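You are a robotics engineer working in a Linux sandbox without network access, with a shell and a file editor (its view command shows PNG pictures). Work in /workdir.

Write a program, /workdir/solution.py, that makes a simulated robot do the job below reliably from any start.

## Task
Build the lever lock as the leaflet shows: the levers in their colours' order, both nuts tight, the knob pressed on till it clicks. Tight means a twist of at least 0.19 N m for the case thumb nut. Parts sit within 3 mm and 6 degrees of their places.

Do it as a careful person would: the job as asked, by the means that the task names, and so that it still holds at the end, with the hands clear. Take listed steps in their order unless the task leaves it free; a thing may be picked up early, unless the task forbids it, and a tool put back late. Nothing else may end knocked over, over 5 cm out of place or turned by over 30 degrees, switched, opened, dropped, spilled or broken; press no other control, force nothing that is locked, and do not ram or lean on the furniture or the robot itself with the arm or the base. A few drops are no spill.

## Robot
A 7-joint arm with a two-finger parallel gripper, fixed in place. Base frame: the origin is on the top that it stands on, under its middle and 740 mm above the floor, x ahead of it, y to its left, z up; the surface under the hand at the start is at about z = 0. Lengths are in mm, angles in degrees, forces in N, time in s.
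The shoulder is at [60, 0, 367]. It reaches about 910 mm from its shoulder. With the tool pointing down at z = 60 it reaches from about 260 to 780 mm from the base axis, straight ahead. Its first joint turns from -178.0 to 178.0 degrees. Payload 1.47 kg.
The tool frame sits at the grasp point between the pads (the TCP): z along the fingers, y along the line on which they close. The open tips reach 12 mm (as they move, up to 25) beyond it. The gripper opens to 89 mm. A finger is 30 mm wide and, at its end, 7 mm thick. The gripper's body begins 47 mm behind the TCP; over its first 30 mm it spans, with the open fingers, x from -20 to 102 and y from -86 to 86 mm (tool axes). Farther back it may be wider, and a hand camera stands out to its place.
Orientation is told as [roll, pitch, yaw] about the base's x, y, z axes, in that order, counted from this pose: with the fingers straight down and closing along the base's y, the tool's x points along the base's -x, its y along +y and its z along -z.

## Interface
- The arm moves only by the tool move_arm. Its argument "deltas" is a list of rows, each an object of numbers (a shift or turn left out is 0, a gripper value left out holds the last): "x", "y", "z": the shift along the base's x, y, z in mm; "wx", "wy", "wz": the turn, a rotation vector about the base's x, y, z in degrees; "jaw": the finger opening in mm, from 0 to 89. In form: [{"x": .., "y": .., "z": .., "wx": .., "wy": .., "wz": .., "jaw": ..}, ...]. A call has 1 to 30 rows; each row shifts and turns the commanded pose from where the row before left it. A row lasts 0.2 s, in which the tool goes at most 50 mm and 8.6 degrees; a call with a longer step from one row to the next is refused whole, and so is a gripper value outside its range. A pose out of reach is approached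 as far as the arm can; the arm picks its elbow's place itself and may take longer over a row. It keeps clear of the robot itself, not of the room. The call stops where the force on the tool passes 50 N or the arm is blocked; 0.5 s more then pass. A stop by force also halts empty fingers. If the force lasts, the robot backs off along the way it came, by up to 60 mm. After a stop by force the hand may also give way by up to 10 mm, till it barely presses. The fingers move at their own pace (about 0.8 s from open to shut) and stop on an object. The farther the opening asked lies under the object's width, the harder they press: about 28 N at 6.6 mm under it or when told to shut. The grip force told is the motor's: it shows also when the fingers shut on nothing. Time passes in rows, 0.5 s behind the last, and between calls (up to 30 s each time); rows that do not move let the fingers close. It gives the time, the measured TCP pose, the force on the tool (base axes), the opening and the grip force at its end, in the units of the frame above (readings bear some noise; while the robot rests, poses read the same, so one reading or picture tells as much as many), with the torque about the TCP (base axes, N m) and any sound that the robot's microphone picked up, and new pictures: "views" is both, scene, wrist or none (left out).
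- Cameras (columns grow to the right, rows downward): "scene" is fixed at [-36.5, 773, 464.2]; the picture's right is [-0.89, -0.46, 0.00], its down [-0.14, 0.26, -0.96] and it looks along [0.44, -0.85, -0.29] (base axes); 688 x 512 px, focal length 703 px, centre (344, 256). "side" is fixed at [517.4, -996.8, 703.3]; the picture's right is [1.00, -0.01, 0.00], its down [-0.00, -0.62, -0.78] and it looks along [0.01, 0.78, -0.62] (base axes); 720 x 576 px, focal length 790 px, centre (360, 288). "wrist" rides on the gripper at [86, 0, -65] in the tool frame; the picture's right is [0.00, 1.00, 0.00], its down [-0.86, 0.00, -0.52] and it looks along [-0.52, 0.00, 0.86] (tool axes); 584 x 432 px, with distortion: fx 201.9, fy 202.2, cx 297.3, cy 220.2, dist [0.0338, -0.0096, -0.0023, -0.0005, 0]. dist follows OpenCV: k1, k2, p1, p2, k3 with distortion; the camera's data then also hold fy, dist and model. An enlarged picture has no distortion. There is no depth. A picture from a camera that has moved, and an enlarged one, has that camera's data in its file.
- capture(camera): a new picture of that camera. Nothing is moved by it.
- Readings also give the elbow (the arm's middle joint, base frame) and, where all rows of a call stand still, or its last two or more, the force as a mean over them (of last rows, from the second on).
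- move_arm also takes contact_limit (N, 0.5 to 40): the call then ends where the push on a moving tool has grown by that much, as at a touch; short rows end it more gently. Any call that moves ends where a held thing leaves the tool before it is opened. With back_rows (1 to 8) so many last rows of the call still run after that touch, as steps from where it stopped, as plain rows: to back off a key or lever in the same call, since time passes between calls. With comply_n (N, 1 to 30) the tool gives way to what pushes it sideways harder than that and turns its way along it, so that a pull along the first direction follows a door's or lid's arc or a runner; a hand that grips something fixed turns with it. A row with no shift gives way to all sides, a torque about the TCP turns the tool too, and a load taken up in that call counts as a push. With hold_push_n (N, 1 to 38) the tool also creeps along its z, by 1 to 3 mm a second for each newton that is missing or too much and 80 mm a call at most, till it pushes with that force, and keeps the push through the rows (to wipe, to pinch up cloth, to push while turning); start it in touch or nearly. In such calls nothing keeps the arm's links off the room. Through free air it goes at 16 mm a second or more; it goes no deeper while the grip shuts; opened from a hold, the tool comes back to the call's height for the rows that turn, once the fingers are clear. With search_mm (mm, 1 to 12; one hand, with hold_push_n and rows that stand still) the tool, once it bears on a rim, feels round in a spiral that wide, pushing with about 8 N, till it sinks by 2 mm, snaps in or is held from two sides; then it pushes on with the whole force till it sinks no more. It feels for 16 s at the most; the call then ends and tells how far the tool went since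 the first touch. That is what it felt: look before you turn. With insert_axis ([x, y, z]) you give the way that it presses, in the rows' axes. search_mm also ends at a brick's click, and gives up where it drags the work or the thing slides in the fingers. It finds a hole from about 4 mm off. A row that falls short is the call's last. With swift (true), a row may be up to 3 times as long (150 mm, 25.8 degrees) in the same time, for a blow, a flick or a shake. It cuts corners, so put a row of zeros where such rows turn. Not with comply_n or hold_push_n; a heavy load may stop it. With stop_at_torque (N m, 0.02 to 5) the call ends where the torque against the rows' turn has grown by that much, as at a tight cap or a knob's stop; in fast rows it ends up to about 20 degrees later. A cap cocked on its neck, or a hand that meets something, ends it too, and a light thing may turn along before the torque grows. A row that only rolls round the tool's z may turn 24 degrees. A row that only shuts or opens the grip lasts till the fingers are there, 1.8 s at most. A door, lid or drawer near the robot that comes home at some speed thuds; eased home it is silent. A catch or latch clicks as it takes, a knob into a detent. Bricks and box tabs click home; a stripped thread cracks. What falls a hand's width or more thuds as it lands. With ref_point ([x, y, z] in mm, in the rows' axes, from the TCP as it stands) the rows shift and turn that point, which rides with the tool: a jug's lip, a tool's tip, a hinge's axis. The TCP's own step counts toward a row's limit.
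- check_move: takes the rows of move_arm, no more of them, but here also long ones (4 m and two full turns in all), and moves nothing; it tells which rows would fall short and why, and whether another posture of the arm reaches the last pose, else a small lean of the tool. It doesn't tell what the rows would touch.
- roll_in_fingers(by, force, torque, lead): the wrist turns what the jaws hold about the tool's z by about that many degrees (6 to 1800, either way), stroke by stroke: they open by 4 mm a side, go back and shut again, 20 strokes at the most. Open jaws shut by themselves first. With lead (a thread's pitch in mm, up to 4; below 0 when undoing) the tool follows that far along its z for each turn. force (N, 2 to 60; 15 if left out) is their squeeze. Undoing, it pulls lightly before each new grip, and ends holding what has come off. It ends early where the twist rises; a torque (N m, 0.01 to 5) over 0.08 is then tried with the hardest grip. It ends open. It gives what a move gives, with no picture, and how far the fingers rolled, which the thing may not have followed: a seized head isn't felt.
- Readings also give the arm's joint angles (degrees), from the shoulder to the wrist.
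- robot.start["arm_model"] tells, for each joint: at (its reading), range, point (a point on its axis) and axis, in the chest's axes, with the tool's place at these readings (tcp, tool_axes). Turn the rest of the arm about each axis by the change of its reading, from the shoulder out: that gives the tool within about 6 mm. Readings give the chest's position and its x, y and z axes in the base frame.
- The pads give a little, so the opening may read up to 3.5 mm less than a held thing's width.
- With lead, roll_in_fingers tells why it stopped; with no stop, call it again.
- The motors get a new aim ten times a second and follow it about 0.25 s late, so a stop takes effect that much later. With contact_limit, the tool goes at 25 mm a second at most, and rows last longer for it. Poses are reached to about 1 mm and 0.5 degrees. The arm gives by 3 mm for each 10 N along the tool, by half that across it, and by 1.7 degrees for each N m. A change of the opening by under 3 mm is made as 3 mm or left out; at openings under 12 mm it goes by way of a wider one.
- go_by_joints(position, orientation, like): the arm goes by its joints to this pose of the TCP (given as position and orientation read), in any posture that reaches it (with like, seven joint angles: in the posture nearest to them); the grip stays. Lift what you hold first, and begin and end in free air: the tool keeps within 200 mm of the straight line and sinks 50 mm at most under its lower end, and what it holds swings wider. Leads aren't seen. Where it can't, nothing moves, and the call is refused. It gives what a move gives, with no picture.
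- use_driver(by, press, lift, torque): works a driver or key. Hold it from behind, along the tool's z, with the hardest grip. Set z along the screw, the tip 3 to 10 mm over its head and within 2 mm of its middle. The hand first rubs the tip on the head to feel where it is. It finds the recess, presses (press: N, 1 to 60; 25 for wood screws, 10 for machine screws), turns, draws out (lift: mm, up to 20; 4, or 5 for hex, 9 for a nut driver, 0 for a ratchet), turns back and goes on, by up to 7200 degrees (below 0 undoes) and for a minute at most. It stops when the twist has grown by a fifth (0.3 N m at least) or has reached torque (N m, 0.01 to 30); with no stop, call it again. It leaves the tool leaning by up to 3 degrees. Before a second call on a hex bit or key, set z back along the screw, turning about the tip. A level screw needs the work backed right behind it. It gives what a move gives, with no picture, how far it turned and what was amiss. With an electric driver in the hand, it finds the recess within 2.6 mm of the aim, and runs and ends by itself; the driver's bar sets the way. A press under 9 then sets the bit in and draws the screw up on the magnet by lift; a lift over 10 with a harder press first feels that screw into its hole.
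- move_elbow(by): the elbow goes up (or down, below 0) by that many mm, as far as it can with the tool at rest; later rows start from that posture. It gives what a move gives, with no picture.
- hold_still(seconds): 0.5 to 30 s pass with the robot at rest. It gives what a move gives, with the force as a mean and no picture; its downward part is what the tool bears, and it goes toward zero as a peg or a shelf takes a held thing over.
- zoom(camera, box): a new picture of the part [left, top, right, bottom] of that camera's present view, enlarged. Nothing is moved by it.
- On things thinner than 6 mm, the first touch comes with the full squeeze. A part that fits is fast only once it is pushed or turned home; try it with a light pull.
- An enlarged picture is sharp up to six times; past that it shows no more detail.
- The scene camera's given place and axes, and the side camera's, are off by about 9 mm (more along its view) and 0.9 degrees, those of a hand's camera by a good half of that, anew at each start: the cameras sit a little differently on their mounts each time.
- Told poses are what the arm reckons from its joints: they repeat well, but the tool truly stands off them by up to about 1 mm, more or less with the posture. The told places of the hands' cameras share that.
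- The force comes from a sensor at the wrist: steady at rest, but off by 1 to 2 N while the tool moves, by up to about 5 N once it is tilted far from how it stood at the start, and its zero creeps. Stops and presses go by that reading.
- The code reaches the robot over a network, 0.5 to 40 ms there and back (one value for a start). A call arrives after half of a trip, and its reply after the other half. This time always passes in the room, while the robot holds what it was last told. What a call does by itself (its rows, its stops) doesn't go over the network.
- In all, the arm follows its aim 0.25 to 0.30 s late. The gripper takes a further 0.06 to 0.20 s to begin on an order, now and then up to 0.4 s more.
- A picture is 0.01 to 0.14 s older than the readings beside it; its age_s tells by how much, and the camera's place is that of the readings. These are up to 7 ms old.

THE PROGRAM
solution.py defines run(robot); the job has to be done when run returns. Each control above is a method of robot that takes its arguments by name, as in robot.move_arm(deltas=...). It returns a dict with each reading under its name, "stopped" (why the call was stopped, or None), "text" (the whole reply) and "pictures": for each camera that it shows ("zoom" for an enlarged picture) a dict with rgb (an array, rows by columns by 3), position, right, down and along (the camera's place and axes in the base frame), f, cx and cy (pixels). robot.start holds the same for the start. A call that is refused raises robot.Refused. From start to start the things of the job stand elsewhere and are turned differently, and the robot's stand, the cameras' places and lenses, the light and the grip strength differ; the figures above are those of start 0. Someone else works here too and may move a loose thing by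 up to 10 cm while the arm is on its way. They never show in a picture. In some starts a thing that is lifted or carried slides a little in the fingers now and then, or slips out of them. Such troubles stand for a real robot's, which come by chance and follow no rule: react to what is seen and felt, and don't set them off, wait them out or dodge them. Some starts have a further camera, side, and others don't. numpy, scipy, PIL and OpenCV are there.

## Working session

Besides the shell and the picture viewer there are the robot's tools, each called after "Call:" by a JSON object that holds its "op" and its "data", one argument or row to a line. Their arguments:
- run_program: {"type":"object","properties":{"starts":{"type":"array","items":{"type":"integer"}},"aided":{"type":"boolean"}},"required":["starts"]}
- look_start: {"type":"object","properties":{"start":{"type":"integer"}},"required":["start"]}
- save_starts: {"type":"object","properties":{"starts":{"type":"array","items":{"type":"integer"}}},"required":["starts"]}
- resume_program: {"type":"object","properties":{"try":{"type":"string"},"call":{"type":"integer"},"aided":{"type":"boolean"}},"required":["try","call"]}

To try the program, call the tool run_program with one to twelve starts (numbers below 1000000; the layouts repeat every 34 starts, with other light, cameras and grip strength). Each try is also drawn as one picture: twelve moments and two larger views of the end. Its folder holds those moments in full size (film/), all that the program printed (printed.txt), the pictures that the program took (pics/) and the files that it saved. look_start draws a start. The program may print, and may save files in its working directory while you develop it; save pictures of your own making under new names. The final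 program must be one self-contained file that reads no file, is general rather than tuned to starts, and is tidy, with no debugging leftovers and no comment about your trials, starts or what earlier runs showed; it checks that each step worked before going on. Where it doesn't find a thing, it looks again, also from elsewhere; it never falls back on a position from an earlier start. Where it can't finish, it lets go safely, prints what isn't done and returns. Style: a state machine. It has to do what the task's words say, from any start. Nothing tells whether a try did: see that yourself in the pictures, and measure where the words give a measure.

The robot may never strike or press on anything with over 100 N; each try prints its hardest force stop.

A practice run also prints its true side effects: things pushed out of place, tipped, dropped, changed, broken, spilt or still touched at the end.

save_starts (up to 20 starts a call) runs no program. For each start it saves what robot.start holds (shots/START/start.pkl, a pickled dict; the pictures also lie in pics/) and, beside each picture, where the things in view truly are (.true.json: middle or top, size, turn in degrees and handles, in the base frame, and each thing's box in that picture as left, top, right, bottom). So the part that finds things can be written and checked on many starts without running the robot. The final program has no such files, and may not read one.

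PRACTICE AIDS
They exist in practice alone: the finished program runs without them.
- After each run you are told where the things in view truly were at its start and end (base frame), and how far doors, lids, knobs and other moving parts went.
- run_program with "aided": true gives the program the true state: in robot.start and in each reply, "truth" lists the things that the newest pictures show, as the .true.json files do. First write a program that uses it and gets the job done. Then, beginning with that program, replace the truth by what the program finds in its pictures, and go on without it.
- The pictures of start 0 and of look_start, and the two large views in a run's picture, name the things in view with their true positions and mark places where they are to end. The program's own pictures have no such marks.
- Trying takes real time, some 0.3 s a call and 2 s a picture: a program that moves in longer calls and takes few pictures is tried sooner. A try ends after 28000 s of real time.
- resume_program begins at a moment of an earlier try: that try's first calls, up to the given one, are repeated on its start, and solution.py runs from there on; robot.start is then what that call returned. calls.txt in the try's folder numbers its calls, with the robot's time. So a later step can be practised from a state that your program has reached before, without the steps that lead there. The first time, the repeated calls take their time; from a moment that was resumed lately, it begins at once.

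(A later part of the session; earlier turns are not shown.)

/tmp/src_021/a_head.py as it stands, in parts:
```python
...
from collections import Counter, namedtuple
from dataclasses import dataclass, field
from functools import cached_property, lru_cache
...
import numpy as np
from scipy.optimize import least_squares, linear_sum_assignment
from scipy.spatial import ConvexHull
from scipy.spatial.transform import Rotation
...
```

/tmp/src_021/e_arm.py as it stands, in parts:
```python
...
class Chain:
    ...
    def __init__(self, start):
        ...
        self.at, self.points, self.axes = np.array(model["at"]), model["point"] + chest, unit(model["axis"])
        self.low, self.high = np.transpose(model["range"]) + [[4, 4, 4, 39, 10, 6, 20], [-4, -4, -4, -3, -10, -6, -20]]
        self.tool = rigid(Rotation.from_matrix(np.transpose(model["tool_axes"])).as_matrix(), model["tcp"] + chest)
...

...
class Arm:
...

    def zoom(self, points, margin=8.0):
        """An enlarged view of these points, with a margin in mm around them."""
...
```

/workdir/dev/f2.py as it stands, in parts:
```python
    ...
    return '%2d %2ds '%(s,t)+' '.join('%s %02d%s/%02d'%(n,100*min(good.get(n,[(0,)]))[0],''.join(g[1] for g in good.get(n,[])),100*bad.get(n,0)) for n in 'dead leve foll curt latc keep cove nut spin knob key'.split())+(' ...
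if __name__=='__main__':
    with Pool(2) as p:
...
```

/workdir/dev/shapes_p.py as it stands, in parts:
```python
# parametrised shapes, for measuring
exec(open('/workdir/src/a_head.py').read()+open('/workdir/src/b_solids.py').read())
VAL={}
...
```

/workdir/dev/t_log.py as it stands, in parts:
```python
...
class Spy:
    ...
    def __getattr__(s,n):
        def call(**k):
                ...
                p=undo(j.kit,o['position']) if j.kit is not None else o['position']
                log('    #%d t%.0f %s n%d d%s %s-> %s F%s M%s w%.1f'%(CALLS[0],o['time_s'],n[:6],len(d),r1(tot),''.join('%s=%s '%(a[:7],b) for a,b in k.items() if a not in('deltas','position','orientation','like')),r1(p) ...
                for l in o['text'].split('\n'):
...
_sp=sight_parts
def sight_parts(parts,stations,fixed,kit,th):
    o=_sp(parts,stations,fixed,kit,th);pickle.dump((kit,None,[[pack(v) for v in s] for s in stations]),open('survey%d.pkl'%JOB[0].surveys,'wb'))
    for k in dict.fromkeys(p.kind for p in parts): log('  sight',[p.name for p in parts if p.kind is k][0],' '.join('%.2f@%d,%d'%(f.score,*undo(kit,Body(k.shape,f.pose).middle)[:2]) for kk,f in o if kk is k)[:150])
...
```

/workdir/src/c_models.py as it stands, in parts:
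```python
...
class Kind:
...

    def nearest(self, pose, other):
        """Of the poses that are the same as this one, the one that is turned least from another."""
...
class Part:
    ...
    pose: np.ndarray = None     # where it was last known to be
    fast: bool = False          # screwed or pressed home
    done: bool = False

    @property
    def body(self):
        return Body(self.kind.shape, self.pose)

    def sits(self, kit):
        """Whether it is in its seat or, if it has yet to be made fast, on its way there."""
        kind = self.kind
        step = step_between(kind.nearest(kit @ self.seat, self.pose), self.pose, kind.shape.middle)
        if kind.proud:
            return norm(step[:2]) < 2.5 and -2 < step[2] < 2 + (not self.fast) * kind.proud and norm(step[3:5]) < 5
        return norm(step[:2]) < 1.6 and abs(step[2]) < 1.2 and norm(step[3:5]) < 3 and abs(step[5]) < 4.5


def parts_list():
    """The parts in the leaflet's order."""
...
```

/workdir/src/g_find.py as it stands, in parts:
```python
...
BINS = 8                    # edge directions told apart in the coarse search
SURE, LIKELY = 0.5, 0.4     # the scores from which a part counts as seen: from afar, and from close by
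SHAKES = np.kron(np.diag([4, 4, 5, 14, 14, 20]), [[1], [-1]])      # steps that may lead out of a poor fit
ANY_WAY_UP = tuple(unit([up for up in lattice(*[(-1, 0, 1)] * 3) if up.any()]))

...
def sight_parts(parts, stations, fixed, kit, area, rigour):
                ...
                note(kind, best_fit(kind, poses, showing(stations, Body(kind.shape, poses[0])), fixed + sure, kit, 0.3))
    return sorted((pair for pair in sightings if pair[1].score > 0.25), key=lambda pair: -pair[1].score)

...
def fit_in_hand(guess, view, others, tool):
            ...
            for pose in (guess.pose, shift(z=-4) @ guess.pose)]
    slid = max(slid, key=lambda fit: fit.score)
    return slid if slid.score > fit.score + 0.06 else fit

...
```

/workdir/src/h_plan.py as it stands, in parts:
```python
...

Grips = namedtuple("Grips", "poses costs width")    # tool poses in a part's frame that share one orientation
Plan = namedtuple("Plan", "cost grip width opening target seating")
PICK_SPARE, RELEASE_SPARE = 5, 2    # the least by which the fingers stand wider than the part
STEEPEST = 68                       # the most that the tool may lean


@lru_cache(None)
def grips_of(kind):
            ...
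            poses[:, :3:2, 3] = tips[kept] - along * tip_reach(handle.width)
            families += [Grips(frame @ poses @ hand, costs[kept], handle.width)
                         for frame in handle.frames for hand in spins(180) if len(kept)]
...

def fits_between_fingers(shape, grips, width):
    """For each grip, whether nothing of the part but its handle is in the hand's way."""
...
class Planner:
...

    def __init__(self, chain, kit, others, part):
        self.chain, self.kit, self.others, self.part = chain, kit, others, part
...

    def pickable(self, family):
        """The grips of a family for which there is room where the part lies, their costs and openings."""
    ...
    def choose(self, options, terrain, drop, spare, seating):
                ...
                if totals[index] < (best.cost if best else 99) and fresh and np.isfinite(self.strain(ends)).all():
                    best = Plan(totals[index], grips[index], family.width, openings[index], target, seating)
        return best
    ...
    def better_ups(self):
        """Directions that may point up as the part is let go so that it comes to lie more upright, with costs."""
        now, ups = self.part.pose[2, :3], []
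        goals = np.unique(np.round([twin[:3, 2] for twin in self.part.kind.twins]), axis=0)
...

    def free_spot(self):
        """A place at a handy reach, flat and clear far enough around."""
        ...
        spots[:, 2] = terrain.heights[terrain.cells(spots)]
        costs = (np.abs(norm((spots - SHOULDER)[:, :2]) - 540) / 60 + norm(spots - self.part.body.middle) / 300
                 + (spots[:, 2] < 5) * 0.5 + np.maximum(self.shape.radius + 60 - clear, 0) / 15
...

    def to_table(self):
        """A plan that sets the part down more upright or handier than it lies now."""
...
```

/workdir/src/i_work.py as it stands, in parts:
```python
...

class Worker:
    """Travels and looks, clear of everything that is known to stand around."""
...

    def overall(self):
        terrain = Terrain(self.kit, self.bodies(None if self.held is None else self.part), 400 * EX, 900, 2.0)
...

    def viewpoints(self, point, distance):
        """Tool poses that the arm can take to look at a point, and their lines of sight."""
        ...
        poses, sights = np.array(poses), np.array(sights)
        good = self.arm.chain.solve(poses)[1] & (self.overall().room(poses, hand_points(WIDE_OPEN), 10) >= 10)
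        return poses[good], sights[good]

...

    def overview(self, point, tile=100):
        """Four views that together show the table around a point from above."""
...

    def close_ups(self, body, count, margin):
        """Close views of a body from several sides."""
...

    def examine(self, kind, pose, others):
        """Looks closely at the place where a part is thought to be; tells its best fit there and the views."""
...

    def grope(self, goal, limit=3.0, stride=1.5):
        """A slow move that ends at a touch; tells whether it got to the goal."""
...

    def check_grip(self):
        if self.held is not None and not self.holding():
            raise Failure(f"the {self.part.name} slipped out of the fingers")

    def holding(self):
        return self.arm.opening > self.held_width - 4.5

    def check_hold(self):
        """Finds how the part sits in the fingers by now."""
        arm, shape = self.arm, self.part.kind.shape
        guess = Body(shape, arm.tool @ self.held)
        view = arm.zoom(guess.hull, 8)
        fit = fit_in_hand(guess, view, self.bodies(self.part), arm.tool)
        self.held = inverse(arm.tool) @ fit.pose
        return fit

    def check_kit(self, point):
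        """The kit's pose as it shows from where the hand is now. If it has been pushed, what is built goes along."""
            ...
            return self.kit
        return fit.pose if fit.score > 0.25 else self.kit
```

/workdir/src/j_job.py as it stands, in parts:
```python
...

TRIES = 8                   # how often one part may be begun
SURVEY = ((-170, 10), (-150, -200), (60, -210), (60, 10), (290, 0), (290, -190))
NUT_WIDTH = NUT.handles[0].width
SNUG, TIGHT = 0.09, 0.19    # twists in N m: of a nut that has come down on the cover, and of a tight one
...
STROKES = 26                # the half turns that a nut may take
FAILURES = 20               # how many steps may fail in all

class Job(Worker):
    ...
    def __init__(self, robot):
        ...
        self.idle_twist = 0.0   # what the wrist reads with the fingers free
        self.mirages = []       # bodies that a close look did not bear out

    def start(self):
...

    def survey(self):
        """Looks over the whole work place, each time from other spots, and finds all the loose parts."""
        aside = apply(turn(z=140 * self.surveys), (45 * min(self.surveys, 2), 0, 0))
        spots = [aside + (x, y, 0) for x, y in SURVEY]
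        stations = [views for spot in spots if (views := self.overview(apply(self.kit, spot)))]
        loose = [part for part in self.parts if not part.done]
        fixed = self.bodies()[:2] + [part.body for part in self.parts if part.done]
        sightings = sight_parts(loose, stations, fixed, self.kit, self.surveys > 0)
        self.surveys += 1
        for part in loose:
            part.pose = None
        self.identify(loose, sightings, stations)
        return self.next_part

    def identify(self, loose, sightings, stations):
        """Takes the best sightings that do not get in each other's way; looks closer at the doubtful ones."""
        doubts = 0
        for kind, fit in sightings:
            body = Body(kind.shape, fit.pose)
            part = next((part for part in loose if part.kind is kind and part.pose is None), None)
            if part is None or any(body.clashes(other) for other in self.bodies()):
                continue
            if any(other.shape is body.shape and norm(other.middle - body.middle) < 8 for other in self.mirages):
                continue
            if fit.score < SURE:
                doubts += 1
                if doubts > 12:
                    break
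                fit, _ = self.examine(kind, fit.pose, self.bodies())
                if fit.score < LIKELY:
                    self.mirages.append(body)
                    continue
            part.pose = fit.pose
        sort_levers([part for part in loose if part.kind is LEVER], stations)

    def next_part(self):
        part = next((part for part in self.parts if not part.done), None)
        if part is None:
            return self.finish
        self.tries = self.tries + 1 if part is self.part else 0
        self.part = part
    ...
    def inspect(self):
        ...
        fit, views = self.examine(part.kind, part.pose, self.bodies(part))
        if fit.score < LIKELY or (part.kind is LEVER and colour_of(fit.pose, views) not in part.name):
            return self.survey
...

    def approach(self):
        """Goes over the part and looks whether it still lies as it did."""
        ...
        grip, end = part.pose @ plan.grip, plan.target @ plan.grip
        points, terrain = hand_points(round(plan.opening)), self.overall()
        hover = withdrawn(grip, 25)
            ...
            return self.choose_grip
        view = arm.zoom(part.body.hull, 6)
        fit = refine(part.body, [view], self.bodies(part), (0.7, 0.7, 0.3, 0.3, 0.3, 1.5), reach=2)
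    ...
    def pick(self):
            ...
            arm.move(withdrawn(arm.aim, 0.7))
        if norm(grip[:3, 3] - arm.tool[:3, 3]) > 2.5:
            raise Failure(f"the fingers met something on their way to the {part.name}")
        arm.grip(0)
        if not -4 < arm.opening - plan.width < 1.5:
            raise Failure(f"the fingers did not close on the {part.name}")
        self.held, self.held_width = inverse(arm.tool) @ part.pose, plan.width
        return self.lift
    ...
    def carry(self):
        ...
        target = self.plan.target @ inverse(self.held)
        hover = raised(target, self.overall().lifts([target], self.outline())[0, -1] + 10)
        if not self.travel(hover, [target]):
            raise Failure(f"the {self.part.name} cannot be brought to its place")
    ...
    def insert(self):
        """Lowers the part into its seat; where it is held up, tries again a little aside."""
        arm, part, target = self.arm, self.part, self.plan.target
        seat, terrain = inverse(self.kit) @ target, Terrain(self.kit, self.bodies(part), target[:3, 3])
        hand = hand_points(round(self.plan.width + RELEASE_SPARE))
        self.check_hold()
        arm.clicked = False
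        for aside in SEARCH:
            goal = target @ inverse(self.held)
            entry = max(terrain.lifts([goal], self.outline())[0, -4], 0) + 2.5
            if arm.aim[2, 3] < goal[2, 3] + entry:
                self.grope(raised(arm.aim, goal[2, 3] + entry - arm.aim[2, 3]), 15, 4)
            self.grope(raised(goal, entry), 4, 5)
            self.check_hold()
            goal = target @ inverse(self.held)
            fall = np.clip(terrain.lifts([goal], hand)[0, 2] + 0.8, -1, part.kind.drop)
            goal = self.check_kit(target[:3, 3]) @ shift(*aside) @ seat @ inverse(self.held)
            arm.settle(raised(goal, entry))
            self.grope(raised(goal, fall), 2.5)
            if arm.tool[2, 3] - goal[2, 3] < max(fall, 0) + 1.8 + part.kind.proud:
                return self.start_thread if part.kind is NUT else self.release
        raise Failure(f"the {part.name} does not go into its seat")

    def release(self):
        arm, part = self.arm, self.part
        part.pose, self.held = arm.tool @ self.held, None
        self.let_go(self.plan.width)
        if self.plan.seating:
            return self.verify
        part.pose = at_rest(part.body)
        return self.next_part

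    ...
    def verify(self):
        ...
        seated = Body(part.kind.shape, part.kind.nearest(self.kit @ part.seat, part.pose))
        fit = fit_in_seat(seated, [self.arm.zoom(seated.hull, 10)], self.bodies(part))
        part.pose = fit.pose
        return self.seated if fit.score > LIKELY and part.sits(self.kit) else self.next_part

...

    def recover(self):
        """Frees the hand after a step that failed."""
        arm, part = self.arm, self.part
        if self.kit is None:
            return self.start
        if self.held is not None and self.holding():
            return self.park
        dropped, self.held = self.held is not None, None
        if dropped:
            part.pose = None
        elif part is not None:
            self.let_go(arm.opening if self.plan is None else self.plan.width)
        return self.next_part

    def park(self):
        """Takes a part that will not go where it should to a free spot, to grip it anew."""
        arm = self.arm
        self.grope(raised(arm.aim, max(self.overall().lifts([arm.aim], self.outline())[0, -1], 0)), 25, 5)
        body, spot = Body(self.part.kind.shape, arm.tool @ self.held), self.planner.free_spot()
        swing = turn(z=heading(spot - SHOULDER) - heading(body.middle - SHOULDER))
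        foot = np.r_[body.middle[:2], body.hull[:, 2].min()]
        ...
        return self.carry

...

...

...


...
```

```bash
cd /workdir && dev/E <<'E'
sub('src/e_arm.py','''        self.low, self.high = np.transpose(model["range"]) + [[4, 4, 4, 39, 10, 6, 20], [-4, -4, -4, -3, -10, -6, -20]]''',
'''        self.low, self.high = np.transpose(model["range"]) + [[4, 4, 4, 39, 65, 55, 20], [-4, -4, -4, -3, -65, -6, -20]]''',
'''    def zoom(self, points''','''    @property
    def flipped(self):
        """Whether the wrist has turned over, which costs the arm much of its reach."""
        forearm, wrist = self.reading["joint angles"][4:6]
        return abs(forearm) > 100 and wrist < 0

    def go_by_joints(self, pose):
        """Goes to a pose in the posture that the plans assume."""
        angles = Rotation.from_matrix((pose @ DOWN)[:3, :3]).as_euler("xyz", degrees=True)
        self.reading = self.robot.go_by_joints(position=pose[:3, 3].tolist(), orientation=angles.tolist(),
                                               like=self.chain.solve([pose])[0][0].tolist())
        self.aim = self.tool

    def zoom(self, points''')
sub('src/h_plan.py','''Grips = namedtuple("Grips", "poses costs width")    # tool poses in a part's frame that share one orientation
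Plan = namedtuple("Plan", "cost grip width opening target seating")
PICK_SPARE, RELEASE_SPARE = 5, 2    # the least by which the fingers stand wider than the part
STEEPEST = 68                       # the most that the tool may lean
''','''Grips = namedtuple("Grips", "poses costs width give")   # tool poses in a part's frame that share one orientation
Plan = namedtuple("Plan", "cost grip width give opening target seating")    # give: how much narrower it may turn out
PICK_SPARE, RELEASE_SPARE = 5, 2    # the least by which the fingers stand wider than the part
STEEPEST = 68                       # the most that the tool may lean
''','''costs[kept], handle.width)''','''costs[kept], handle.width, 4)''',
'''def fits_between_fingers(''','''def pinches(part):
    """Ways to take a part as it lies by whatever of it the pads meet; it may turn as they close."""
    shape, families = part.kind.shape, []
    flattest = min(part.pose[:3, :3].T, key=lambda axis: abs(axis[2]))
    frame = shift(*shape.balance) @ rigid(part.pose[:3, :3].T) @ turn(z=heading(flattest))
    for yaw, tilt, aside in lattice(range(0, 360, 15), range(-45, 46, 15), (-12, 0, 12)):
        axes = frame @ turn(z=yaw) @ turn(y=tilt) @ DOWN @ shift(aside)
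        x, y, z = undo(axes, shape.skin).T
        between = np.abs(x) < PAD + 1
        low, high = y[between].min(), y[between].max()
        left, right = (np.c_[x, z][between & (np.abs(y - side) < 0.7)] for side in (low, high))
        width, first = high - low, max(left[:, 1].min(), right[:, 1].min())
        if 3 < width < 70 and max(np.abs(left[:, 0]).min(), np.abs(right[:, 0]).min()) < PAD - 3:
            skew = np.degrees(np.arctan2(KDTree(left).query(right)[0].min(), width))
            depths = np.arange(22, 2, -1.5)
            poses = np.array([axes @ shift(0, (low + high) / 2, first + depth - tip_reach(width)) for depth in depths])
            costs = 1 + skew / 12 + abs(aside) * (1 + part.kind.mass / 100) / 25 + 4 / np.minimum(depths, 14)
            families.append(Grips(poses, costs, width, width - 2))
    return families


def fits_between_fingers(''')
cut('src/h_plan.py','    def __init__(self, chain, kit, others, part):','    def pickable(','''    def __init__(self, chain, kit, others, part, refused):
        self.chain, self.kit, self.others, self.part = chain, kit, others, part
        self.shape, self.refused = part.kind.shape, refused
        self.around = Terrain(kit, others, part.body.middle)
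        self.families, self.picks = self.rated(grips_of(part.kind)), {}

    def strain(self, poses):
        """How awkward each tool pose is for the arm; without end where it is out of reach."""
        poses = np.reshape(poses, (-1, 4, 4))
        if not len(poses):
            return np.zeros(0)
        joints, reached = self.chain.solve(poses)
        lean = angle_between(poses[:, :3, 2], -EZ)
        cost = lean / 90 + (lean / 50) ** 2 + 0.4 * (joints[:, 6] / 150) ** 4 + np.maximum(15 - joints[:, 5], 0) / 8
        return np.where(reached & (lean < STEEPEST), cost + 0.3 * (joints[:, 3] < 42), np.inf)

    def rated(self, families):
        """The families of grips that the arm can take where the part lies, each with its strain."""
        fresh = [family for family in families if (self.part.pose @ family.poses[0])[2, 2] < -0.3]
        costs = self.strain([self.part.pose @ family.poses[0] for family in fresh])
        return [(cost, family) for cost, family in zip(costs, fresh) if np.isfinite(cost)]

''')
sub('src/h_plan.py','''Plan(totals[index], grips[index], family.width, openings[index], target, seating)''','''Plan(totals[index], grips[index], *family[2:], openings[index], target, seating)''')
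cut('src/h_plan.py','    def to_table(self):',None,'''    def to_table(self, ups, families):
        """A plan that sets the part down on a free spot with one of these directions up."""
        spot, rests, options = self.free_spot(), [], []
        for cost, up in ups:
            pose = aligning(up + 1e-6 * EY, EZ) @ shift(*-self.shape.middle)
            rests.append((cost, shift(z=-apply(pose, self.shape.hull)[:, 2].min()) @ pose))
        for cost, family in families:
            body = np.vstack(hand_boxes(family.width + 6).corners()[6:])
            fitting = [(more + (angle_between(pose[:3, :3] @ family.poses[0][:3, 2], -EZ) / 45) ** 2, pose)
                       for more, pose in rests if apply(pose @ family.poses[0], body)[:, 2].min() > -4]
            options += [(cost + more, family, pose) for more, pose in sorted(fitting, key=lambda pair: pair[0])[:3]]
        options.sort(key=lambda option: option[0] + option[1].costs[0])
        options = islice((option for option in options[:900] if len(self.pickable(option[1])[0])), 60)
        options = [(cost, family, shift(*spot) @ spin @ pose) for cost, family, pose in options for spin in spins(30)]
        strains = self.strain([target @ family.poses[0] for _, family, target in options])
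        options = [(cost + 0.5 * strain, *rest) for (cost, *rest), strain in zip(options, strains)]
        return self.choose(options, Terrain(self.kit, self.others, spot), 1.0, 6, False)

    def plan(self):
        """To the seat if a good grip does for that; else to the table, more upright or at least easier to get at."""
        plan = self.to_seat()
        if plan is None or plan.cost > 5:
            upright = self.part.kind.upset(self.part.pose[2, :3]) < 5
            handy = abs(norm((self.part.body.middle - SHOULDER)[:2]) - HANDY) < 90
            if plan is None or not (upright and handy):
                plan = self.to_table(self.better_ups(), self.families) or plan
        return plan or self.to_table([(0, self.part.pose[2, :3])], self.families + self.rated(pinches(self.part)))
''')
sub('src/h_plan.py','''STEEPEST = 68                       # the most that the tool may lean
''','''STEEPEST = 68                       # the most that the tool may lean
HANDY = 540                         # the distance from the shoulder at which it can lean every way
''',''' - 540) / 60''',''' - HANDY) / 60''')
cut('src/h_plan.py','        now, ups = self.part.pose[2, :3], []','    def free_spot','''        kind, now, ups = self.part.kind, self.part.pose[2, :3], []
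        for goal in kind.uprights:
            ups.append((0.0, goal))
            sides = Lathe.spokes(1) if angle_between(goal, now) > 150 else [unit(now * (1, 1, 0))]
            for side in sides if kind.upset(now) > 20 else ():
                way = [goal * np.cos(a) + side * np.sin(a) for a in np.radians(np.arange(6, 150, 6))]
                rests = [self.shape.settled(up) for up in way]
                for up, rest, beyond in zip(way, rests, rests[1:]):
                    if kind.upset(rest) < kind.upset(now) - 30 and angle_between(rest, beyond) < 20:
                        ups.append((kind.upset(rest) / 15 + angle_between(up, rest) / 12, up))
        return ups

''')
sub('src/c_models.py','''    def nearest(self, pose, other):''','''    @property
    def uprights(self):
        """The directions that may point up in its seat."""
        return np.unique(np.round([twin[:3, 2] for twin in self.twins]), axis=0)

    def upset(self, up):
        """How far it is tipped from upright while this direction points up."""
        return angle_between(self.uprights, up).min()

    def nearest(self, pose, other):''','''    fast: bool = False  ''','''    lost_at: np.ndarray = None  # the place around which to look for it while its pose is unknown
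    fast: bool = False  ''','''    def sits(self, kit):''','''    def lose(self):
        if self.pose is not None:
            self.lost_at, self.pose = self.body.middle, None

    def near_seat(self, kit):
        return norm((self.body.middle - apply(kit @ self.seat, self.kind.shape.middle))[:2]) < 10

    def sits(self, kit):''')
sub('src/a_head.py','import ConvexHull','import ConvexHull, KDTree','from dataclasses import dataclass, field','from dataclasses import dataclass')

# ---- worker
cut('src/i_work.py','    def overall(self):','    def viewpoints(','''    def overall(self, without=None):
        terrain = Terrain(self.kit, self.bodies(without if self.held is None else self.part), 400 * EX, 900, 2.0)
        terrain.heights[1:-1, 1:-1] = np.maximum(terrain.heights[1:-1, 1:-1], HEADROOM - 10)
        return terrain

    def outline(self, opening=0, held=None):
        """Points on the hand and on what it holds, in the tool's frame."""
        points, held = hand_points(round(opening or self.arm.opening)), self.held if held is None else held
        return points if held is None else np.vstack([points, apply(held, self.part.kind.shape.skin)])

    def travel(self, goal, then=(), jaw=None):
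        """Goes to a pose in free air if the arm can, and can then go on through further poses."""
        arm, terrain, points = self.arm, self.overall(), self.outline(max(self.arm.opening, jaw or 0))
        if arm.flipped and self.held is None:
            spot = from_polar(heading(apply(self.kit, (-60, -200, 0)) - SHOULDER), 430, 240, 0)
            arm.move(*route(raised(arm.aim, max(240 - arm.aim[2, 3], 0)), spot, terrain, points))
            arm.go_by_joints(spot)
        path = route(arm.aim, goal, terrain, points)
        if not arm.chain.solve(path + list(then))[1].all():
            return False
        if not arm.can_follow(path + list(then)):
            arm.raise_elbow()
            if not arm.can_follow(path + list(then)):
                return False
        if not arm.move(*path, jaw=jaw, rest=2, stride=48 if self.held is None else 30):
            self.check_grip()
            raise Failure("the arm was stopped on its way")
        return True

    def rise(self):
        """Goes straight up till the hand is clear of everything."""
        self.grope(over(self.arm.aim, self.overall(), self.outline(WIDE_OPEN)), 25, 5)

''')
sub('src/i_work.py','''class Worker:''','''def over(pose, terrain, points):
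    """A pose raised till the points are well clear of all that is below."""
    return raised(pose, max(terrain.lifts([pose], points)[0, -1] + 10, 0))


def route(start, goal, terrain, points):
    """Poses that lead up from start, round the shoulder at a safe height, and down to the goal."""
    a, b = polar(start), polar(goal)
    length = max(norm(goal[:3, 3] - start[:3, 3]), 2.4 * norm((b - a)[3:]))
    legs = int(np.clip(length / 70, 1, 8))
    steps = 1 + int(length / 12 / legs)
    way = np.linspace(a, b, legs * steps + 1)
    rise = terrain.lifts([from_polar(*at) for at in way], points)[:, -1] + 10
    safe = maximum_filter1d(np.where(rise > 0, way[:, 2] + rise, 0), 2 * steps + 1)[::steps]
    way = way[::steps]
    way[:, 2] = np.maximum(way[:, 2], np.minimum(np.maximum.accumulate(safe), np.maximum.accumulate(safe[::-1])[::-1]))
    return [from_polar(*at) for at in way] + [goal]


class Worker:''','''        good = self.arm.chain.solve(poses)[1] & (self.overall().room(poses, hand_points(WIDE_OPEN), 10) >= 10)
''','''        joints, good = self.arm.chain.solve(poses)
        good &= (joints[:, 5] > 12) & (self.overall().room(poses, hand_points(WIDE_OPEN), 10) >= 10)
''')
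cut('src/i_work.py','    def overview(self','    def close_ups(','''    def overview(self, point, tile, aside=0):
        """Four views that together show the table around a point, from above it or a little aside."""
        def preference(at, sight):
            return angle_between(sight, -EZ) + (380 - at[2]) / 3

        if self.face(point + aside, (230 + tile, 190 + tile), preference) is None:
            return []
        across, along = unit(self.arm.tool[:3, 1] * (1, 1, 0)), unit(np.cross(self.arm.tool[:3, 1], EZ))
        return [self.arm.zoom(point + 1.35 * tile * a * across + tile * b * along, 1.1 * tile)
                for a, b in lattice((-1, 1), (-1, 1))]

''')
cut('src/i_work.py','    def examine(self','    def grope(','''    def examine(self, kind, pose, others, trusting=False):
        """Looks closely at the place where a part is thought to be; tells its best fit there and the views."""
        body = Body(kind.shape, pose)
        views = self.close_ups(body, 2, 16)
        if not views:
            return Fit(pose, 0.0, 0.0), views
        for view in () if trusting else views:
            view.claim([Body(BARE_MAT, self.kit), *others])
        place = undo(self.kit, body.middle)
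        relief = Relief([[view] for view in views], place[:2] - 22, place[:2] + 22, self.kit)
        level = max(body.hull[:, 2].min() - self.kit[2, 3], 0)
        guesses = next(relief.search(kind.shape, kind.rests, (level,), 1, len(kind.rests)))
        fit = best_fit(kind, [pose] + guesses, views, others, self.kit, 0.2)
        return fit._replace(pose=kind.nearest(fit.pose, pose)), views

''')
cut('src/i_work.py','    def check_grip(self','    def check_kit(','''    def check_grip(self):
        if self.held is not None and (abs(self.arm.opening - self.held_width) > 4 or not self.holding()):
            self.held_width = self.arm.opening
            raise Failure(f"the {self.part.name} slipped")

    def holding(self):
        return self.held is not None and self.arm.opening > 1.5

    def check_hold(self):
        """Finds how the part sits in the fingers by now; tells whether that could be seen."""
        guess = Body(self.part.kind.shape, self.arm.tool @ self.held)
        fit = fit_in_hand(guess, self.arm.zoom(guess.hull, 8), self.bodies(self.part), self.arm.tool)
        if fit.score > FAINT:
            self.held = inverse(self.arm.tool) @ fit.pose
        return fit.score > FAINT

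''')
sub('src/a_head.py','from scipy.optimize','from scipy.ndimage import maximum_filter1d\nfrom scipy.optimize')
sub('src/g_find.py','''SURE, LIKELY = 0.5, 0.4     # the scores from which a part counts as seen: from afar, and from close by
''','''SURE, LIKELY = 0.5, 0.4     # the scores from which a part counts as seen: from afar, and from close by
FAINT = 0.25                # the score under which a fit means nothing
''','pair[1].score > 0.25','pair[1].score > FAINT','''    slid = max(slid, key=lambda fit: fit.score)
''','''    if fit.score < LIKELY:
        swung = (tool @ turn(*by) @ inverse(tool) @ guess.pose for by in lattice((0,), range(-45, 46, 15), (-20, 0, 20)))
        slid += [refine(Body(guess.shape, pose), [view], others, (4, 2, 4, 3, 10, 10), tool, reach=5) for pose in swung]
    slid = max(slid, key=lambda other: other.score * min(1.0, other.seen / (0.6 * fit.seen + 1)))
''')
sub('src/i_work.py','fit.score > 0.25 else','fit.score > FAINT else')

# ---- job
sub('src/j_job.py','''TRIES = 8                   # how often one part may be begun
SURVEY = ((-170, 10), (-150, -200), (60, -210), (60, 10), (290, 0), (290, -190))
''','''TRIES = 12                  # how often one part may be begun
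SURVEY = ((-180, 10), (-160, -200), (0, -210), (0, 10), (160, 20), (160, -200), (320, -190), (380, -80), (300, 20))
WORK_PLACE = (((-320, -340), (450, 165)), ((-420, -420), (520, 175)))     # searched at first, and later on
''','''        self.mirages = []       # bodies that a close look did not bear out
''','''        self.refused = []       # tool poses that did not serve to pick the part in work
''')
cut('src/j_job.py','    def survey(self):','    def approach(self):','''    def survey(self):
        """Looks over the whole work place, each time from other spots, and finds all the loose parts."""
        again = min(self.surveys, 1)
        aside = apply(turn(z=140 * self.surveys), (45 * again, 0, 0))
        stations = [self.overview(apply(self.kit, aside + (x, y, 0)), 100) for x, y in SURVEY]
        loose = [part for part in self.parts if not part.done and (part is not self.part or part.pose is None)]
        self.surveys += 1
        self.identify(loose, stations, WORK_PLACE[again], again)
        return self.next_part

    def seek(self):
        """Looks for the part around the place where it was lost; it may lie there in any way."""
        point = np.r_[self.part.lost_at[:2], 20]
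        stations = [self.overview(point, 55, apply(turn(z=angle + 50 * self.tries), (70, 0, 0)))
                    for angle in (0, 120, 240)]
        place = undo(self.kit, point)[:2]
        self.identify([self.part], stations, (place - 110, place + 110), 2)
        return self.survey if self.part.pose is None else self.next_part

    def identify(self, parts, stations, area, rigour):
        """Takes the best sightings that do not get in each other's way; looks closer at the doubtful ones."""
        stations, doubts = [views for views in stations if views], Counter()
        fixed = self.bodies()[:2] + [part.body for part in self.parts if part not in parts and part.pose is not None]
        sightings = sight_parts(parts, stations, fixed, self.kit, area, rigour) if stations else []
        for part in parts:
            part.lose()
        for kind, fit in sightings:
            part = next((part for part in parts if part.kind is kind and part.pose is None), None)
            if part is None or any(Body(kind.shape, fit.pose).overlap(other) > 0.06 for other in self.bodies()):
                continue
            if fit.score < SURE and doubts[kind] < 4:
                doubts[kind] += 1
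                fit, _ = self.examine(kind, fit.pose, self.bodies())
                part.pose = fit.pose if fit.score > self.credible else None
            elif fit.score >= SURE:
                part.pose = fit.pose
        sort_levers([part for part in parts if part.kind is LEVER], stations)

    @property
    def credible(self):
        """The score from which a close look is believed; it sinks as the search goes on."""
        return LIKELY - 0.015 * max(self.tries - 2, 0)

    def next_part(self):
        part = next((part for part in self.parts if not part.done), None)
        if part is None:
            return self.finish
        if part is not self.part:
            self.part, self.tries, self.refused = part, 0, []
        self.tries += 1
        if self.tries > TRIES or self.failures >= FAILURES:
            return self.finish
        return self.inspect if part.pose is not None else self.survey if part.lost_at is None else self.seek

    def inspect(self):
        """Looks closely at the part in work."""
        part, near_seat = self.part, self.part.near_seat(self.kit)
        fit, views = self.examine(part.kind, part.pose, self.bodies(part), near_seat)
        if fit.score < (LIKELY if near_seat else self.credible) or not part.painted_right(fit.pose, views):
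            part.lose()
            return self.seek
        part.pose = fit.pose
        if norm(part.body.middle - self.kit[:3, 3]) < 130:
            self.check_kit(part.body.middle)
        if part.sits(self.kit):
            return self.seated
        if part.fast:
            raise Failure(f"the {part.name} is fast but does not sit as it should")
        self.planner = Planner(self.arm.chain, self.kit, self.bodies(part), part, self.refused)
        return self.choose_grip

    def choose_grip(self):
        self.plan = self.planner.plan()
        if self.plan is None or len(self.refused) > 15:
            self.refused = []
            raise Failure(f"no grip was found for the {self.part.name}")
        if self.plan.seating and self.part.kind is NUT:
            spin = polar(self.plan.target @ self.plan.grip)[3] - polar(self.on_nut())[3]
            self.plan = self.plan._replace(target=self.plan.target @ turn(z=spin))
        return self.approach

''')
cut('src/j_job.py','        points, terrain = hand_points(round(plan.opening)), self.overall()','        view = arm.zoom(part.body.hull, 6)','''        terrain, laden = self.overall(part), self.outline(plan.width, inverse(plan.grip))
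        hover = over(withdrawn(grip, 25), terrain, self.outline(plan.opening))
        onward = [withdrawn(grip, 25), grip, *route(grip, over(end, terrain, laden), terrain, laden), end]
        if not self.travel(hover, onward, plan.opening):
            self.refused.append(grip)
            return self.choose_grip
''')
sub('src/j_job.py','''        if norm(grip[:3, 3] - arm.tool[:3, 3]) > 2.5:
''','''        if norm(grip[:3, 3] - arm.tool[:3, 3]) > 2.5:
            self.refused.append(grip)
''','''        if not -4 < arm.opening - plan.width < 1.5:''','''        if not -plan.give < arm.opening - plan.width < 2:''','''inverse(arm.tool) @ part.pose, plan.width''','''inverse(arm.tool) @ part.pose, arm.opening''',
'''        hover = raised(target, self.overall().lifts([target], self.outline())[0, -1] + 10)
        if not self.travel(hover, [target]):''','''        if not self.travel(over(target, self.overall(), self.outline()), [target]):''')
cut('src/j_job.py','        """Lowers the part into its seat;','    def release(self):','''        """Lowers the part into its seat; where it is held up, tries again a little aside."""
        arm, part, target = self.arm, self.part, self.plan.target
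        seat, terrain = inverse(self.kit) @ target, Terrain(self.kit, self.bodies(part), target[:3, 3])
        hand, offsets = hand_points(round(self.plan.width + RELEASE_SPARE)), list(SEARCH)
        self.check_hold()
        arm.clicked = False
        for _ in SEARCH:
            goal, aside = target @ inverse(self.held), offsets.pop(0)
            entry = max(terrain.lifts([goal], self.outline())[0, -4], 0) + 2.5
            if arm.aim[2, 3] < goal[2, 3] + entry:
                self.grope(raised(arm.aim, goal[2, 3] + entry - arm.aim[2, 3]), 15, 4)
            self.grope(raised(goal, entry), 4, 5)
            if not self.check_hold():
                raise Failure(f"the {part.name} cannot be made out in the fingers")
            fall = terrain.lifts([target @ inverse(self.held)], hand)[0, 2] + 0.8
            if fall > part.kind.drop + 2:
                raise Failure(f"the {part.name} has slid too far in the fingers")
            fall = np.clip(fall, -1, part.kind.drop)
            goal = self.check_kit(target[:3, 3]) @ shift(*aside) @ seat @ inverse(self.held)
            arm.settle(raised(goal, entry))
            free = arm.force
            self.grope(raised(goal, fall), 2.5)
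            if arm.tool[2, 3] - goal[2, 3] < max(fall, 0) + 1.8 + part.kind.proud:
                return self.start_thread if part.kind is NUT else self.release
            nudge = ((arm.force - free) @ self.kit[:3, :3])[:2]
            if norm(nudge) > 0.5 and norm(aside) < 1.6:
                offsets.insert(0, aside + 0.55 * unit(nudge))
        raise Failure(f"the {part.name} does not go into its seat")

''')
sub('src/j_job.py','''        fit = fit_in_seat(seated, [self.arm.zoom(seated.hull, 10)], self.bodies(part))
        part.pose = fit.pose
        return self.seated if fit.score > LIKELY and part.sits(self.kit) else self.next_part''','''        fit = fit_in_seat(seated, [self.arm.zoom(seated.hull, 10)], self.bodies(part))
        part.pose = fit.pose
        return self.seated if fit.score > LIKELY and part.sits(self.kit) else self.next_part''')
cut('src/j_job.py','    def recover(self):','    def finish(self):','''    def recover(self):
        """Frees the hand after a step that failed, and has a new look around."""
        arm, part = self.arm, self.part
        if self.kit is None:
            return self.start
        if self.holding():
            return self.park
        if self.held is not None:
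            part.pose, self.held = arm.tool @ self.held, None
            return self.trace_fall
        if arm.reading["gripper_force"] > 5:
            self.open_fingers(arm.opening, 8)
        self.rise()
        return self.survey

    def trace_fall(self):
        """A part that has been dropped may have fallen into its seat; else it is sought."""
        part = self.part
        self.rise()
        if not part.near_seat(self.kit):
            part.lose()
            return self.seek
        part.pose = part.kind.nearest(self.kit @ part.seat, part.pose)
        return self.next_part

    def park(self):
        """Takes a part that will not go where it should to a free spot, to grip it anew."""
        self.rise()
        body, spot = Body(self.part.kind.shape, self.arm.tool @ self.held), self.planner.free_spot()
        swing = turn(z=heading(spot - SHOULDER) - heading(body.middle - SHOULDER))
        foot = np.r_[body.middle[:2], body.hull[:, 2].min()]
        self.plan = self.plan._replace(target=shift(*spot) @ swing @ shift(*-foot) @ body.pose, seating=False)
        return self.carry

''')
sub('src/j_job.py','if self.held is not None and self.holding():','if self.holding():','''SEARCH = [(0, 0)] * 2 + [apply(turn(z=angle), (radius, 0, 0))[:2] for radius, count in ((0.6, 6), (1.2, 8))
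                         for angle in np.arange(count) * 360 / count]


''','','''FAILURES = 20 ''','''SEARCH = [radius * np.array([np.cos(2.4 * n), np.sin(2.4 * n)]) for n, radius in enumerate(0.32 * np.arange(22) ** 0.5)]
FAILURES = 20 ''')
sub('src/j_job.py','not part.painted_right(fit.pose, views)','(part.kind is LEVER and colour_of(fit.pose, views) not in part.name)',
'''        if fit.score < (LIKELY if near_seat else self.credible) or (part.kind is LEVER and colour_of(fit.pose, views) not in part.name):''','''        mistaken = part.kind is LEVER and colour_of(fit.pose, views) not in part.name
        if mistaken or fit.score < (LIKELY if near_seat else self.credible):''')
sub('dev/t_log.py','def sight_parts(parts,stations,fixed,kit,th):\n    o=_sp(parts,stations,fixed,kit,th);pickle.dump((kit,None,[[pack(v) for v in s] for s in stations]),open(\'survey%d.pkl\'%JOB[0].surveys,\'wb\'))',
'SV=[]\ndef sight_parts(parts,stations,fixed,kit,area,th):\n    o=_sp(parts,stations,fixed,kit,area,th);shapes=[CASE,HOLDERS]+[p.kind.shape for p in JOB[0].parts];pickle.dump((kit,([p.name for p in parts],[(shapes.index(b.shape),b.pose) for b in fixed],area,th),[[pack(v) for v in s] for s in stations]),open(\'survey%d.pkl\'%len(SV),\'wb\'));log(\'  V%d\'%len(SV));SV.append(1)',
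"(' j'+r1(o['joint angles'],0).replace('.0','') if n=='move_elbow' or CALLS[0]<6 else '')","(' j'+r1(o['joint angles'],0).replace('.0','') if len(d)>5 or not d else '')")
E
python3 dev/build.py; cat > dev/p2.py <<'E'
# p2.py SEED N [kinds] : plans for parts lying at random, without the robot
from off import *
rng=np.random.default_rng(int(sys.argv[1]));RUNS=['021_start%d'%s for s in (2,6,8,10,13,14,22,28)]
class W(Worker):
    def __init__(s,kit,parts): s.kit,s.parts,s.held=kit,parts,None
def solve(chain,kit,parts,p,verbose=False):
    w=W(kit,parts);w.part=p;out=[]
    for step in range(5):
        refused=[];t=time.time();pl=Planner(chain,kit,w.bodies(p),p,refused);terrain=w.overall(p)
        while len(refused)<16:
            a=pl.plan()
            if not a: return False,out+['NONE']
            if a.seating and p.kind is NUT:
                w.arm=None;a=a._replace(target=a.target@turn(z=polar(a.target@a.grip)[3]-polar(Job.on_nut(w))[3]))
            grip,end=p.pose@a.grip,a.target@a.grip;laden=w.outline(a.width,inverse(a.grip))
            path=[over(withdrawn(grip,25),terrain,w.outline(a.opening)),withdrawn(grip,25),grip,*route(grip,over(end,terrain,laden),terrain,laden),end]
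            j,ok=chain.solve(path)
            if ok.all(): break
            refused.append(grip)
        else: return False,out+['REFUSED']
        out.append('%s%s c%.1f L%d>%d j%d %.0fs%s'%('seat' if a.seating else 'T%d'%p.kind.upset(a.target[2,:3]),'*'*int(a.give!=4),a.cost,angle_between(grip[:3,2],-EZ),angle_between(end[:3,2],-EZ),j[:,5].min(),time.time()-t,' ref%d'%len(refused) if refused else ''))
        if verbose: print(show(a,p))
        if a.seating: return True,out
        p.pose=at_rest(Body(p.kind.shape,a.target))
    return False,out+['LOOP']
def scene(run,name):
    chain,kit,parts=load(run,min(pickle.load(open('../runs/%s/states.pkl'%run,'rb'))));p=[p for p in parts if name in p.name][0]
    for o in parts[:parts.index(p)]: o.pose,o.done=kit@o.seat,True
    return chain,kit,parts,p
if __name__=='__main__':
  names=(sys.argv[3:] or 'dead red follower curtain latch keep cover first spindle knob key'.split())
  for name in names:
   for n in range(int(sys.argv[2])):
    chain,kit,parts,p=scene(rng.choice(RUNS),name);sh=p.kind.shape
    while True:
        up=sh.settled(unit(rng.normal(size=3)));c=apply(kit,(rng.uniform(-300,410),rng.uniform(-300,140),0));r=norm((c-SHOULDER)[:2])
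        Q=turn(z=rng.uniform(0,360))@aligning(up,EZ)@shift(*-sh.middle);Q=shift(*c)@shift(z=-apply(Q,sh.hull)[:,2].min())@Q
        T=Terrain(kit,others(kit,parts,p),c);h=T.heights[T.cells(apply(Q,sh.skin))]
        if 230<r<815 and np.ptp(h)<.5 and h.max()<12 and T.lifts([Q],sh.skin)[0,-3]<12: break
    p.pose=shift(z=h.max()-c[2])@Q;ok,out=solve(chain,kit,parts,p)
    print('ok ' if ok else 'BAD',name,'r%d up%s'%(r,up.round(1)),' | '.join(out),flush=True)
E
cd dev; cat > a_.py <<'E'
from p2 import *
for run,name in(('021_start6','follower'),('021_start22','yellow'),('021_start22','blue'),('021_start13','yellow'),('021_start13','knob'),('021_start8','keep'),('021_start28','first'),('021_start28','second'),('021_start10','second')):
    chain,kit,parts,p=scene(run,name);print(run,name,solve(chain,kit,parts,p,True))
E
sed -i 's/^rng=np.random.default_rng(int(sys.argv\[1\]))/rng=np.random.default_rng(int((sys.argv+[0])[1]))/' p2.py; python3 a_.py
```

```text
2119 lines
021_start6 follower (False, ['NONE'])
cost 3.4 w28/36 tip [42.   0.  -1.7] pick r187 roll 59 lean 17,10  end r404 roll 29 lean 9,17 tilt 0
021_start22 yellow (True, ['seat c3.4 L20>19 j20 0s ref1'])
cost 4.3 w28/36 tip [36.   0.   0.7] pick r138 roll 47 lean 22,20  end r403 roll 29 lean 14,25 tilt 0
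021_start22 blue (True, ['seat c4.3 L29>29 j28 1s ref2'])
cost 3.4 w28/36 tip [42.   0.  -1.7] pick r182 roll 36 lean 12,16  end r429 roll 20 lean 6,18 tilt 0
021_start13 yellow (True, ['seat c3.4 L20>19 j20 0s'])
cost 11.3 w46/57 tip [ -6.  -10.4  28.6] pick r785 roll -36 lean 27,-47  end r593 roll 52 lean 31,24 tilt 89
cost 4.9 w46/57 tip [-0.8 -2.9 16.7] pick r582 roll 48 lean -43,-21  end r400 roll 16 lean 11,38 tilt 0
021_start13 knob (True, ['T89 c11.3 L54>40 j26 1s', 'seat c4.9 L48>39 j46 1s'])
cost 7.2 w5/16 tip [-3.6 -4.4 29.5] pick r543 roll -10 lean -1,9  end r557 roll 160 lean 64,17 tilt 24
cost 2.4 w30/41 tip [-0.  -3.  23.7] pick r551 roll -24 lean 0,0  end r541 roll 108 lean 0,0 tilt 0
021_start8 keep (True, ['T24 c7.2 L9>66 j45 3s', 'seat c2.4 L0>0 j30 1s'])
cost 2.2 w24/35 tip [0.  0.  5.7] pick r418 roll 80 lean 29,3  end r539 roll -149 lean 0,0 tilt 0
021_start28 first (True, ['seat c2.2 L29>0 j34 1s'])
cost 12.8 w24/35 tip [ 0. -0.  7.] pick r492 roll 56 lean 16,11  end r548 roll -116 lean 52,25 tilt 101
cost 6.5 w24/31 tip [-5.2 -3.   6.3] pick r536 roll 66 lean -18,-6  end r545 roll 6 lean 1,22 tilt 48
cost 1.0 w24/35 tip [ 0.  -0.   1.7] pick r539 roll -9 lean 0,0  end r424 roll -149 lean 0,0 tilt 0
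021_start28 second (True, ['T101 c12.8 L19>58 j44 2s', 'T48 c6.5 L20>22 j27 1s', 'seat c1.0 L0>0 j22 1s'])Traceback (most recent call last):
  File "/workdir/dev/a_.py", line 3, in <module>
    chain,kit,parts,p=scene(run,name);print(run,name,solve(chain,kit,parts,p,True))
                                                     ~~~~~^^^^^^^^^^^^^^^^^^^^^^^^
  File "/workdir/dev/p2.py", line 9, in solve
    refused=[];t=time.time();pl=Planner(chain,kit,w.bodies(p),p,refused);terrain=w.overall(p)
                                ~~~~~~~^^^^^^^^^^^^^^^^^^^^^^^^^^^^^^^^^
  File "/workdir/dev/sol.py", line 1405, in __init__
    self.around = Terrain(kit, others, part.body.middle)
                                       ^^^^^^^^^^^^^^^^
  File "/workdir/dev/sol.py", line 403, in middle
    return apply(self.pose, self.shape.middle)
  File "/workdir/dev/sol.py", line 57, in apply
    return np.asarray(points, float) @ pose[:3, :3].T + pose[:3, 3]
                                       ~~~~^^^^^^^^
TypeError: 'NoneType' object is not subscriptable
```

```bash
cd /workdir/dev; cat > a_.py <<'E'
from p2 import *
chain,kit,parts,p=scene('021_start6','follower');pl=Planner(chain,kit,others(kit,parts,p),p,[])
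t=time.time();P=pinches(p);R=pl.rated(P);print(len(P),len(R),time.time()-t,p.body.hull[:,2].min())
for c,f in R[:30]:
    hand=hand_points(round(f.width+5));G=p.pose@f.poses
    print(round(c,1),round(f.width),polar(G[-1]).round(),f.costs[-1].round(1),pl.around.lifts(G[-2:],hand)[:,2],fits_between_fingers(pl.shape,f.poses[-2:],f.width),len(pl.pickable(f)[0]))
E
python3 a_.py
```

```text
362 36 0.12290811538696289 0.6170738562419054
1.3 36 [-41. 771.  30. 143.  27. -36.] 2.6 [36.5 35.4] [ True  True] 0
1.3 36 [-42. 765.  21. 143.  27. -36.] 3.4 [55.3 54.9] [ True  True] 0
1.1 36 [-41. 777.  32. 143.  18. -24.] 2.6 [10.1  8.7] [ True  True] 0
0.8 36 [-42. 768.  26. 143.  18. -24.] 3.4 [21.5 20.7] [ True  True] 0
0.7 31 [-39. 767.  25.  40. -19. -23.] 4.5 [19.2 18.1] [ True  True] 0
1.0 31 [-40. 774.  33.  40. -19. -23.] 3.7 [10.1  8.8] [ True  True] 0
1.4 31 [-39. 765.  18.  40. -29. -34.] 4.5 [37.6 35.8] [ True  True] 0
1.4 31 [-39. 771.  28.  40. -29. -34.] 3.8 [29.9 28.6] [ True  True] 0
1.4 31 [-40. 777.  36.  40. -29. -35.] 4.6 [21.8 20.6] [ True  True] 0
0.7 34 [-39. 763.  27.  25. -13. -27.] 3.7 [16.1 14.8] [ True  True] 0
0.7 38 [-40. 777.  22.  24. -12. -27.] 4.7 [21.2 19.9] [ True  True] 0
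1.0 38 [-40. 786.  28.  24. -12. -27.] 5.5 [12.5 11.5] [ True  True] 0
1.4 38 [-40. 777.  17.  24. -19. -41.] 4.7 [40.3 39.4] [ True  True] 0
1.4 38 [-40. 784.  26.  24. -18. -41.] 5.6 [30.7 29.9] [ True  True] 0
0.7 42 [-40. 775.  24.   9.  -5. -30.] 3.6 [19.2 18. ] [ True  True] 0
0.7 42 [-40. 785.  30.   9.  -5. -30.] 4.4 [10.   9.2] [ True  True] 0
0.7 43 [-41. 775.  26.  -6.   3. -30.] 2.8 [17.  15.7] [ True  True] 0
0.7 43 [-40. 785.  32.  -6.   3. -30.] 3.6 [8.9 7.9] [ True  True] 0
0.7 41 [-41. 776.  27. -21.  11. -28.] 3.7 [15.7 14.4] [ True  True] 0
1.4 41 [-41. 774.  22. -21.  16. -42.] 3.7 [35.5 34.4] [ True  True] 0
0.7 36 [-42. 768.  26. -37.  18. -24.] 3.4 [17.5 17. ] [ True  True] 0
1.0 36 [-41. 777.  32. -37.  18. -24.] 2.6 [10.1  8.7] [ True  True] 0
1.4 36 [-42. 765.  21. -37.  27. -36.] 3.4 [30.1 29.1] [ True  True] 0
1.4 36 [-41. 771.  30. -37.  27. -36.] 2.6 [22.9 19.8] [ True  True] 0
1.3 31 [ -40.  777.   36. -140.  -29.  -35.] 4.6 [32.1 31. ] [ True  True] 0
1.3 31 [ -39.  771.   28. -140.  -29.  -34.] 3.8 [40.7 39.6] [ True  True] 0
1.3 31 [ -39.  765.   18. -140.  -29.  -34.] 4.5 [50.7 49.6] [ True  True] 0
1.1 31 [ -40.  774.   33. -140.  -19.  -23.] 3.7 [10.1  8.8] [ True  True] 0
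0.8 31 [ -39.  767.   25. -140.  -19.  -23.] 4.5 [17.2 19.5] [ True  True] 0
1.4 38 [ -40.  784.   26. -156.  -18.  -41.] 5.6 [49.6 47.9] [ True  True] 0
```

```bash
cd /workdir && dev/E <<'E'
cut('src/h_plan.py','def pinches(part):','def fits_between_fingers(','''def pinch(shape, grip):
    """What the pads meet of a part as they close: the place of its middle, its width and the hold's cost."""
    x, y, z = undo(grip, shape.skin).T
    inside = np.minimum(PAD - np.abs(x), -z)        # how far inside the pads' outline each point lies
    if (inside > 3).sum() < 20:
        return 0.0, 0.0, np.inf
    low, high = y[inside > 0].min(), y[inside > 0].max()
    slant = max(y[inside > 3].min() - low, high - y[inside > 3].max()) / 3
    left, right = (np.c_[x, z][(inside > 0) & (np.abs(y - side) < 0.7)] for side in (low, high))
    skew = KDTree(left).query(right)[0].min() / (high - low + 0.1)
    lever = norm((left.mean(0) + right.mean(0)) / 2 - undo(grip, shape.balance)[::2])
    cost = 1 + 5 * slant + 4 * skew + lever / 12 + 4 / min(inside.max(), 12)
    return (low + high) / 2, high - low, cost if max(slant, skew) < 0.6 and 3 < high - low < 70 else np.inf


def pinches(part, terrain):
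    """Ways to take a part as it lies by whatever of it the pads meet; it may turn as they close."""
    shape, families = part.kind.shape, []
    flattest = min(part.pose[:3, :3].T, key=lambda axis: abs(axis[2]))
    for yaw, tilt, aside in lattice(range(0, 360, 15), range(-45, 46, 15), range(-18, 19, 6)):
        tips = shift(*apply(part.pose, shape.balance)) @ turn(z=heading(flattest) + yaw) @ shift(aside, 0, -10)
        tips = tips @ turn(y=tilt) @ DOWN
        for settled in (False, True):
            middle, width, cost = pinch(shape, inverse(part.pose) @ tips)
            tool = tips @ shift(0, middle, -tip_reach(min(width, 70)))
            if not settled:
                hand = hand_points(round(min(width, 70) + PICK_SPARE))
                tips = shift(z=max(terrain.lifts([tool], hand)[0, 3] + 0.8, 0)) @ tips
        if np.isfinite(cost):
            families.append(Grips((inverse(part.pose) @ tool)[None], np.array([cost]), width, width - 2))
    return families


''')
sub('src/h_plan.py','''        return plan or self.to_table([(0, self.part.pose[2, :3])], self.families + self.rated(pinches(self.part)))''',
'''        if plan is None:
            plan = self.to_table([(0, self.part.pose[2, :3])], self.families + self.rated(pinches(self.part, self.around)))
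        return plan''')
E
python3 dev/build.py; cd dev; cat > a_.py <<'E'
from p2 import *
chain,kit,parts,p=scene('021_start6','follower');pl=Planner(chain,kit,others(kit,parts,p),p,[])
t=time.time();P=pinches(p,pl.around);R=pl.rated(P);print(len(P),len(R),time.time()-t,p.body.hull[:,2].min())
for c,f in R[:14]:
    hand=hand_points(round(f.width+5));G=p.pose@f.poses
    print(round(c,1),round(f.width),polar(G[-1]).round(),f.costs[-1].round(1),pl.around.lifts(G[-2:],hand)[:,2],fits_between_fingers(pl.shape,f.poses[-2:],f.width),len(pl.pickable(f)[0]))
print(solve(chain,kit,parts,p,True))
E
python3 a_.py
```

```text
2133 lines
382 4 0.7076408863067627 0.6170738562419054
1.1 20 [-41. 772.  41. 129.  23. -19.] 5.2 [-0.3] [False] 0
0.7 30 [-40. 783.  43.  39. -19. -23.] 3.7 [-0.9] [ True] 1
1.0 20 [-41. 772.  41. -51.  23. -19.] 5.2 [-0.3] [False] 0
0.8 30 [ -40.  783.   43. -141.  -19.  -23.] 3.7 [-0.9] [ True] 1
cost 5.4 w29/40 tip [-12.8 -10.4  16.5] pick r783 roll 39 lean -19,-23  end r537 roll 32 lean -16,-25 tilt 91
cost 6.5 w20/31 tip [ 5.8 -1.6 28. ] pick r550 roll -40 lean -8,6  end r536 roll -103 lean 54,12 tilt 24
cost 1.2 w20/31 tip [-0.   0.   6.7] pick r534 roll -26 lean 0,0  end r410 roll 112 lean 0,0 tilt 0
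(True, ['T91* c5.4 L29>29 j15 1s', 'T24 c6.5 L10>56 j40 1s', 'seat c1.2 L0>0 j16 1s'])
```

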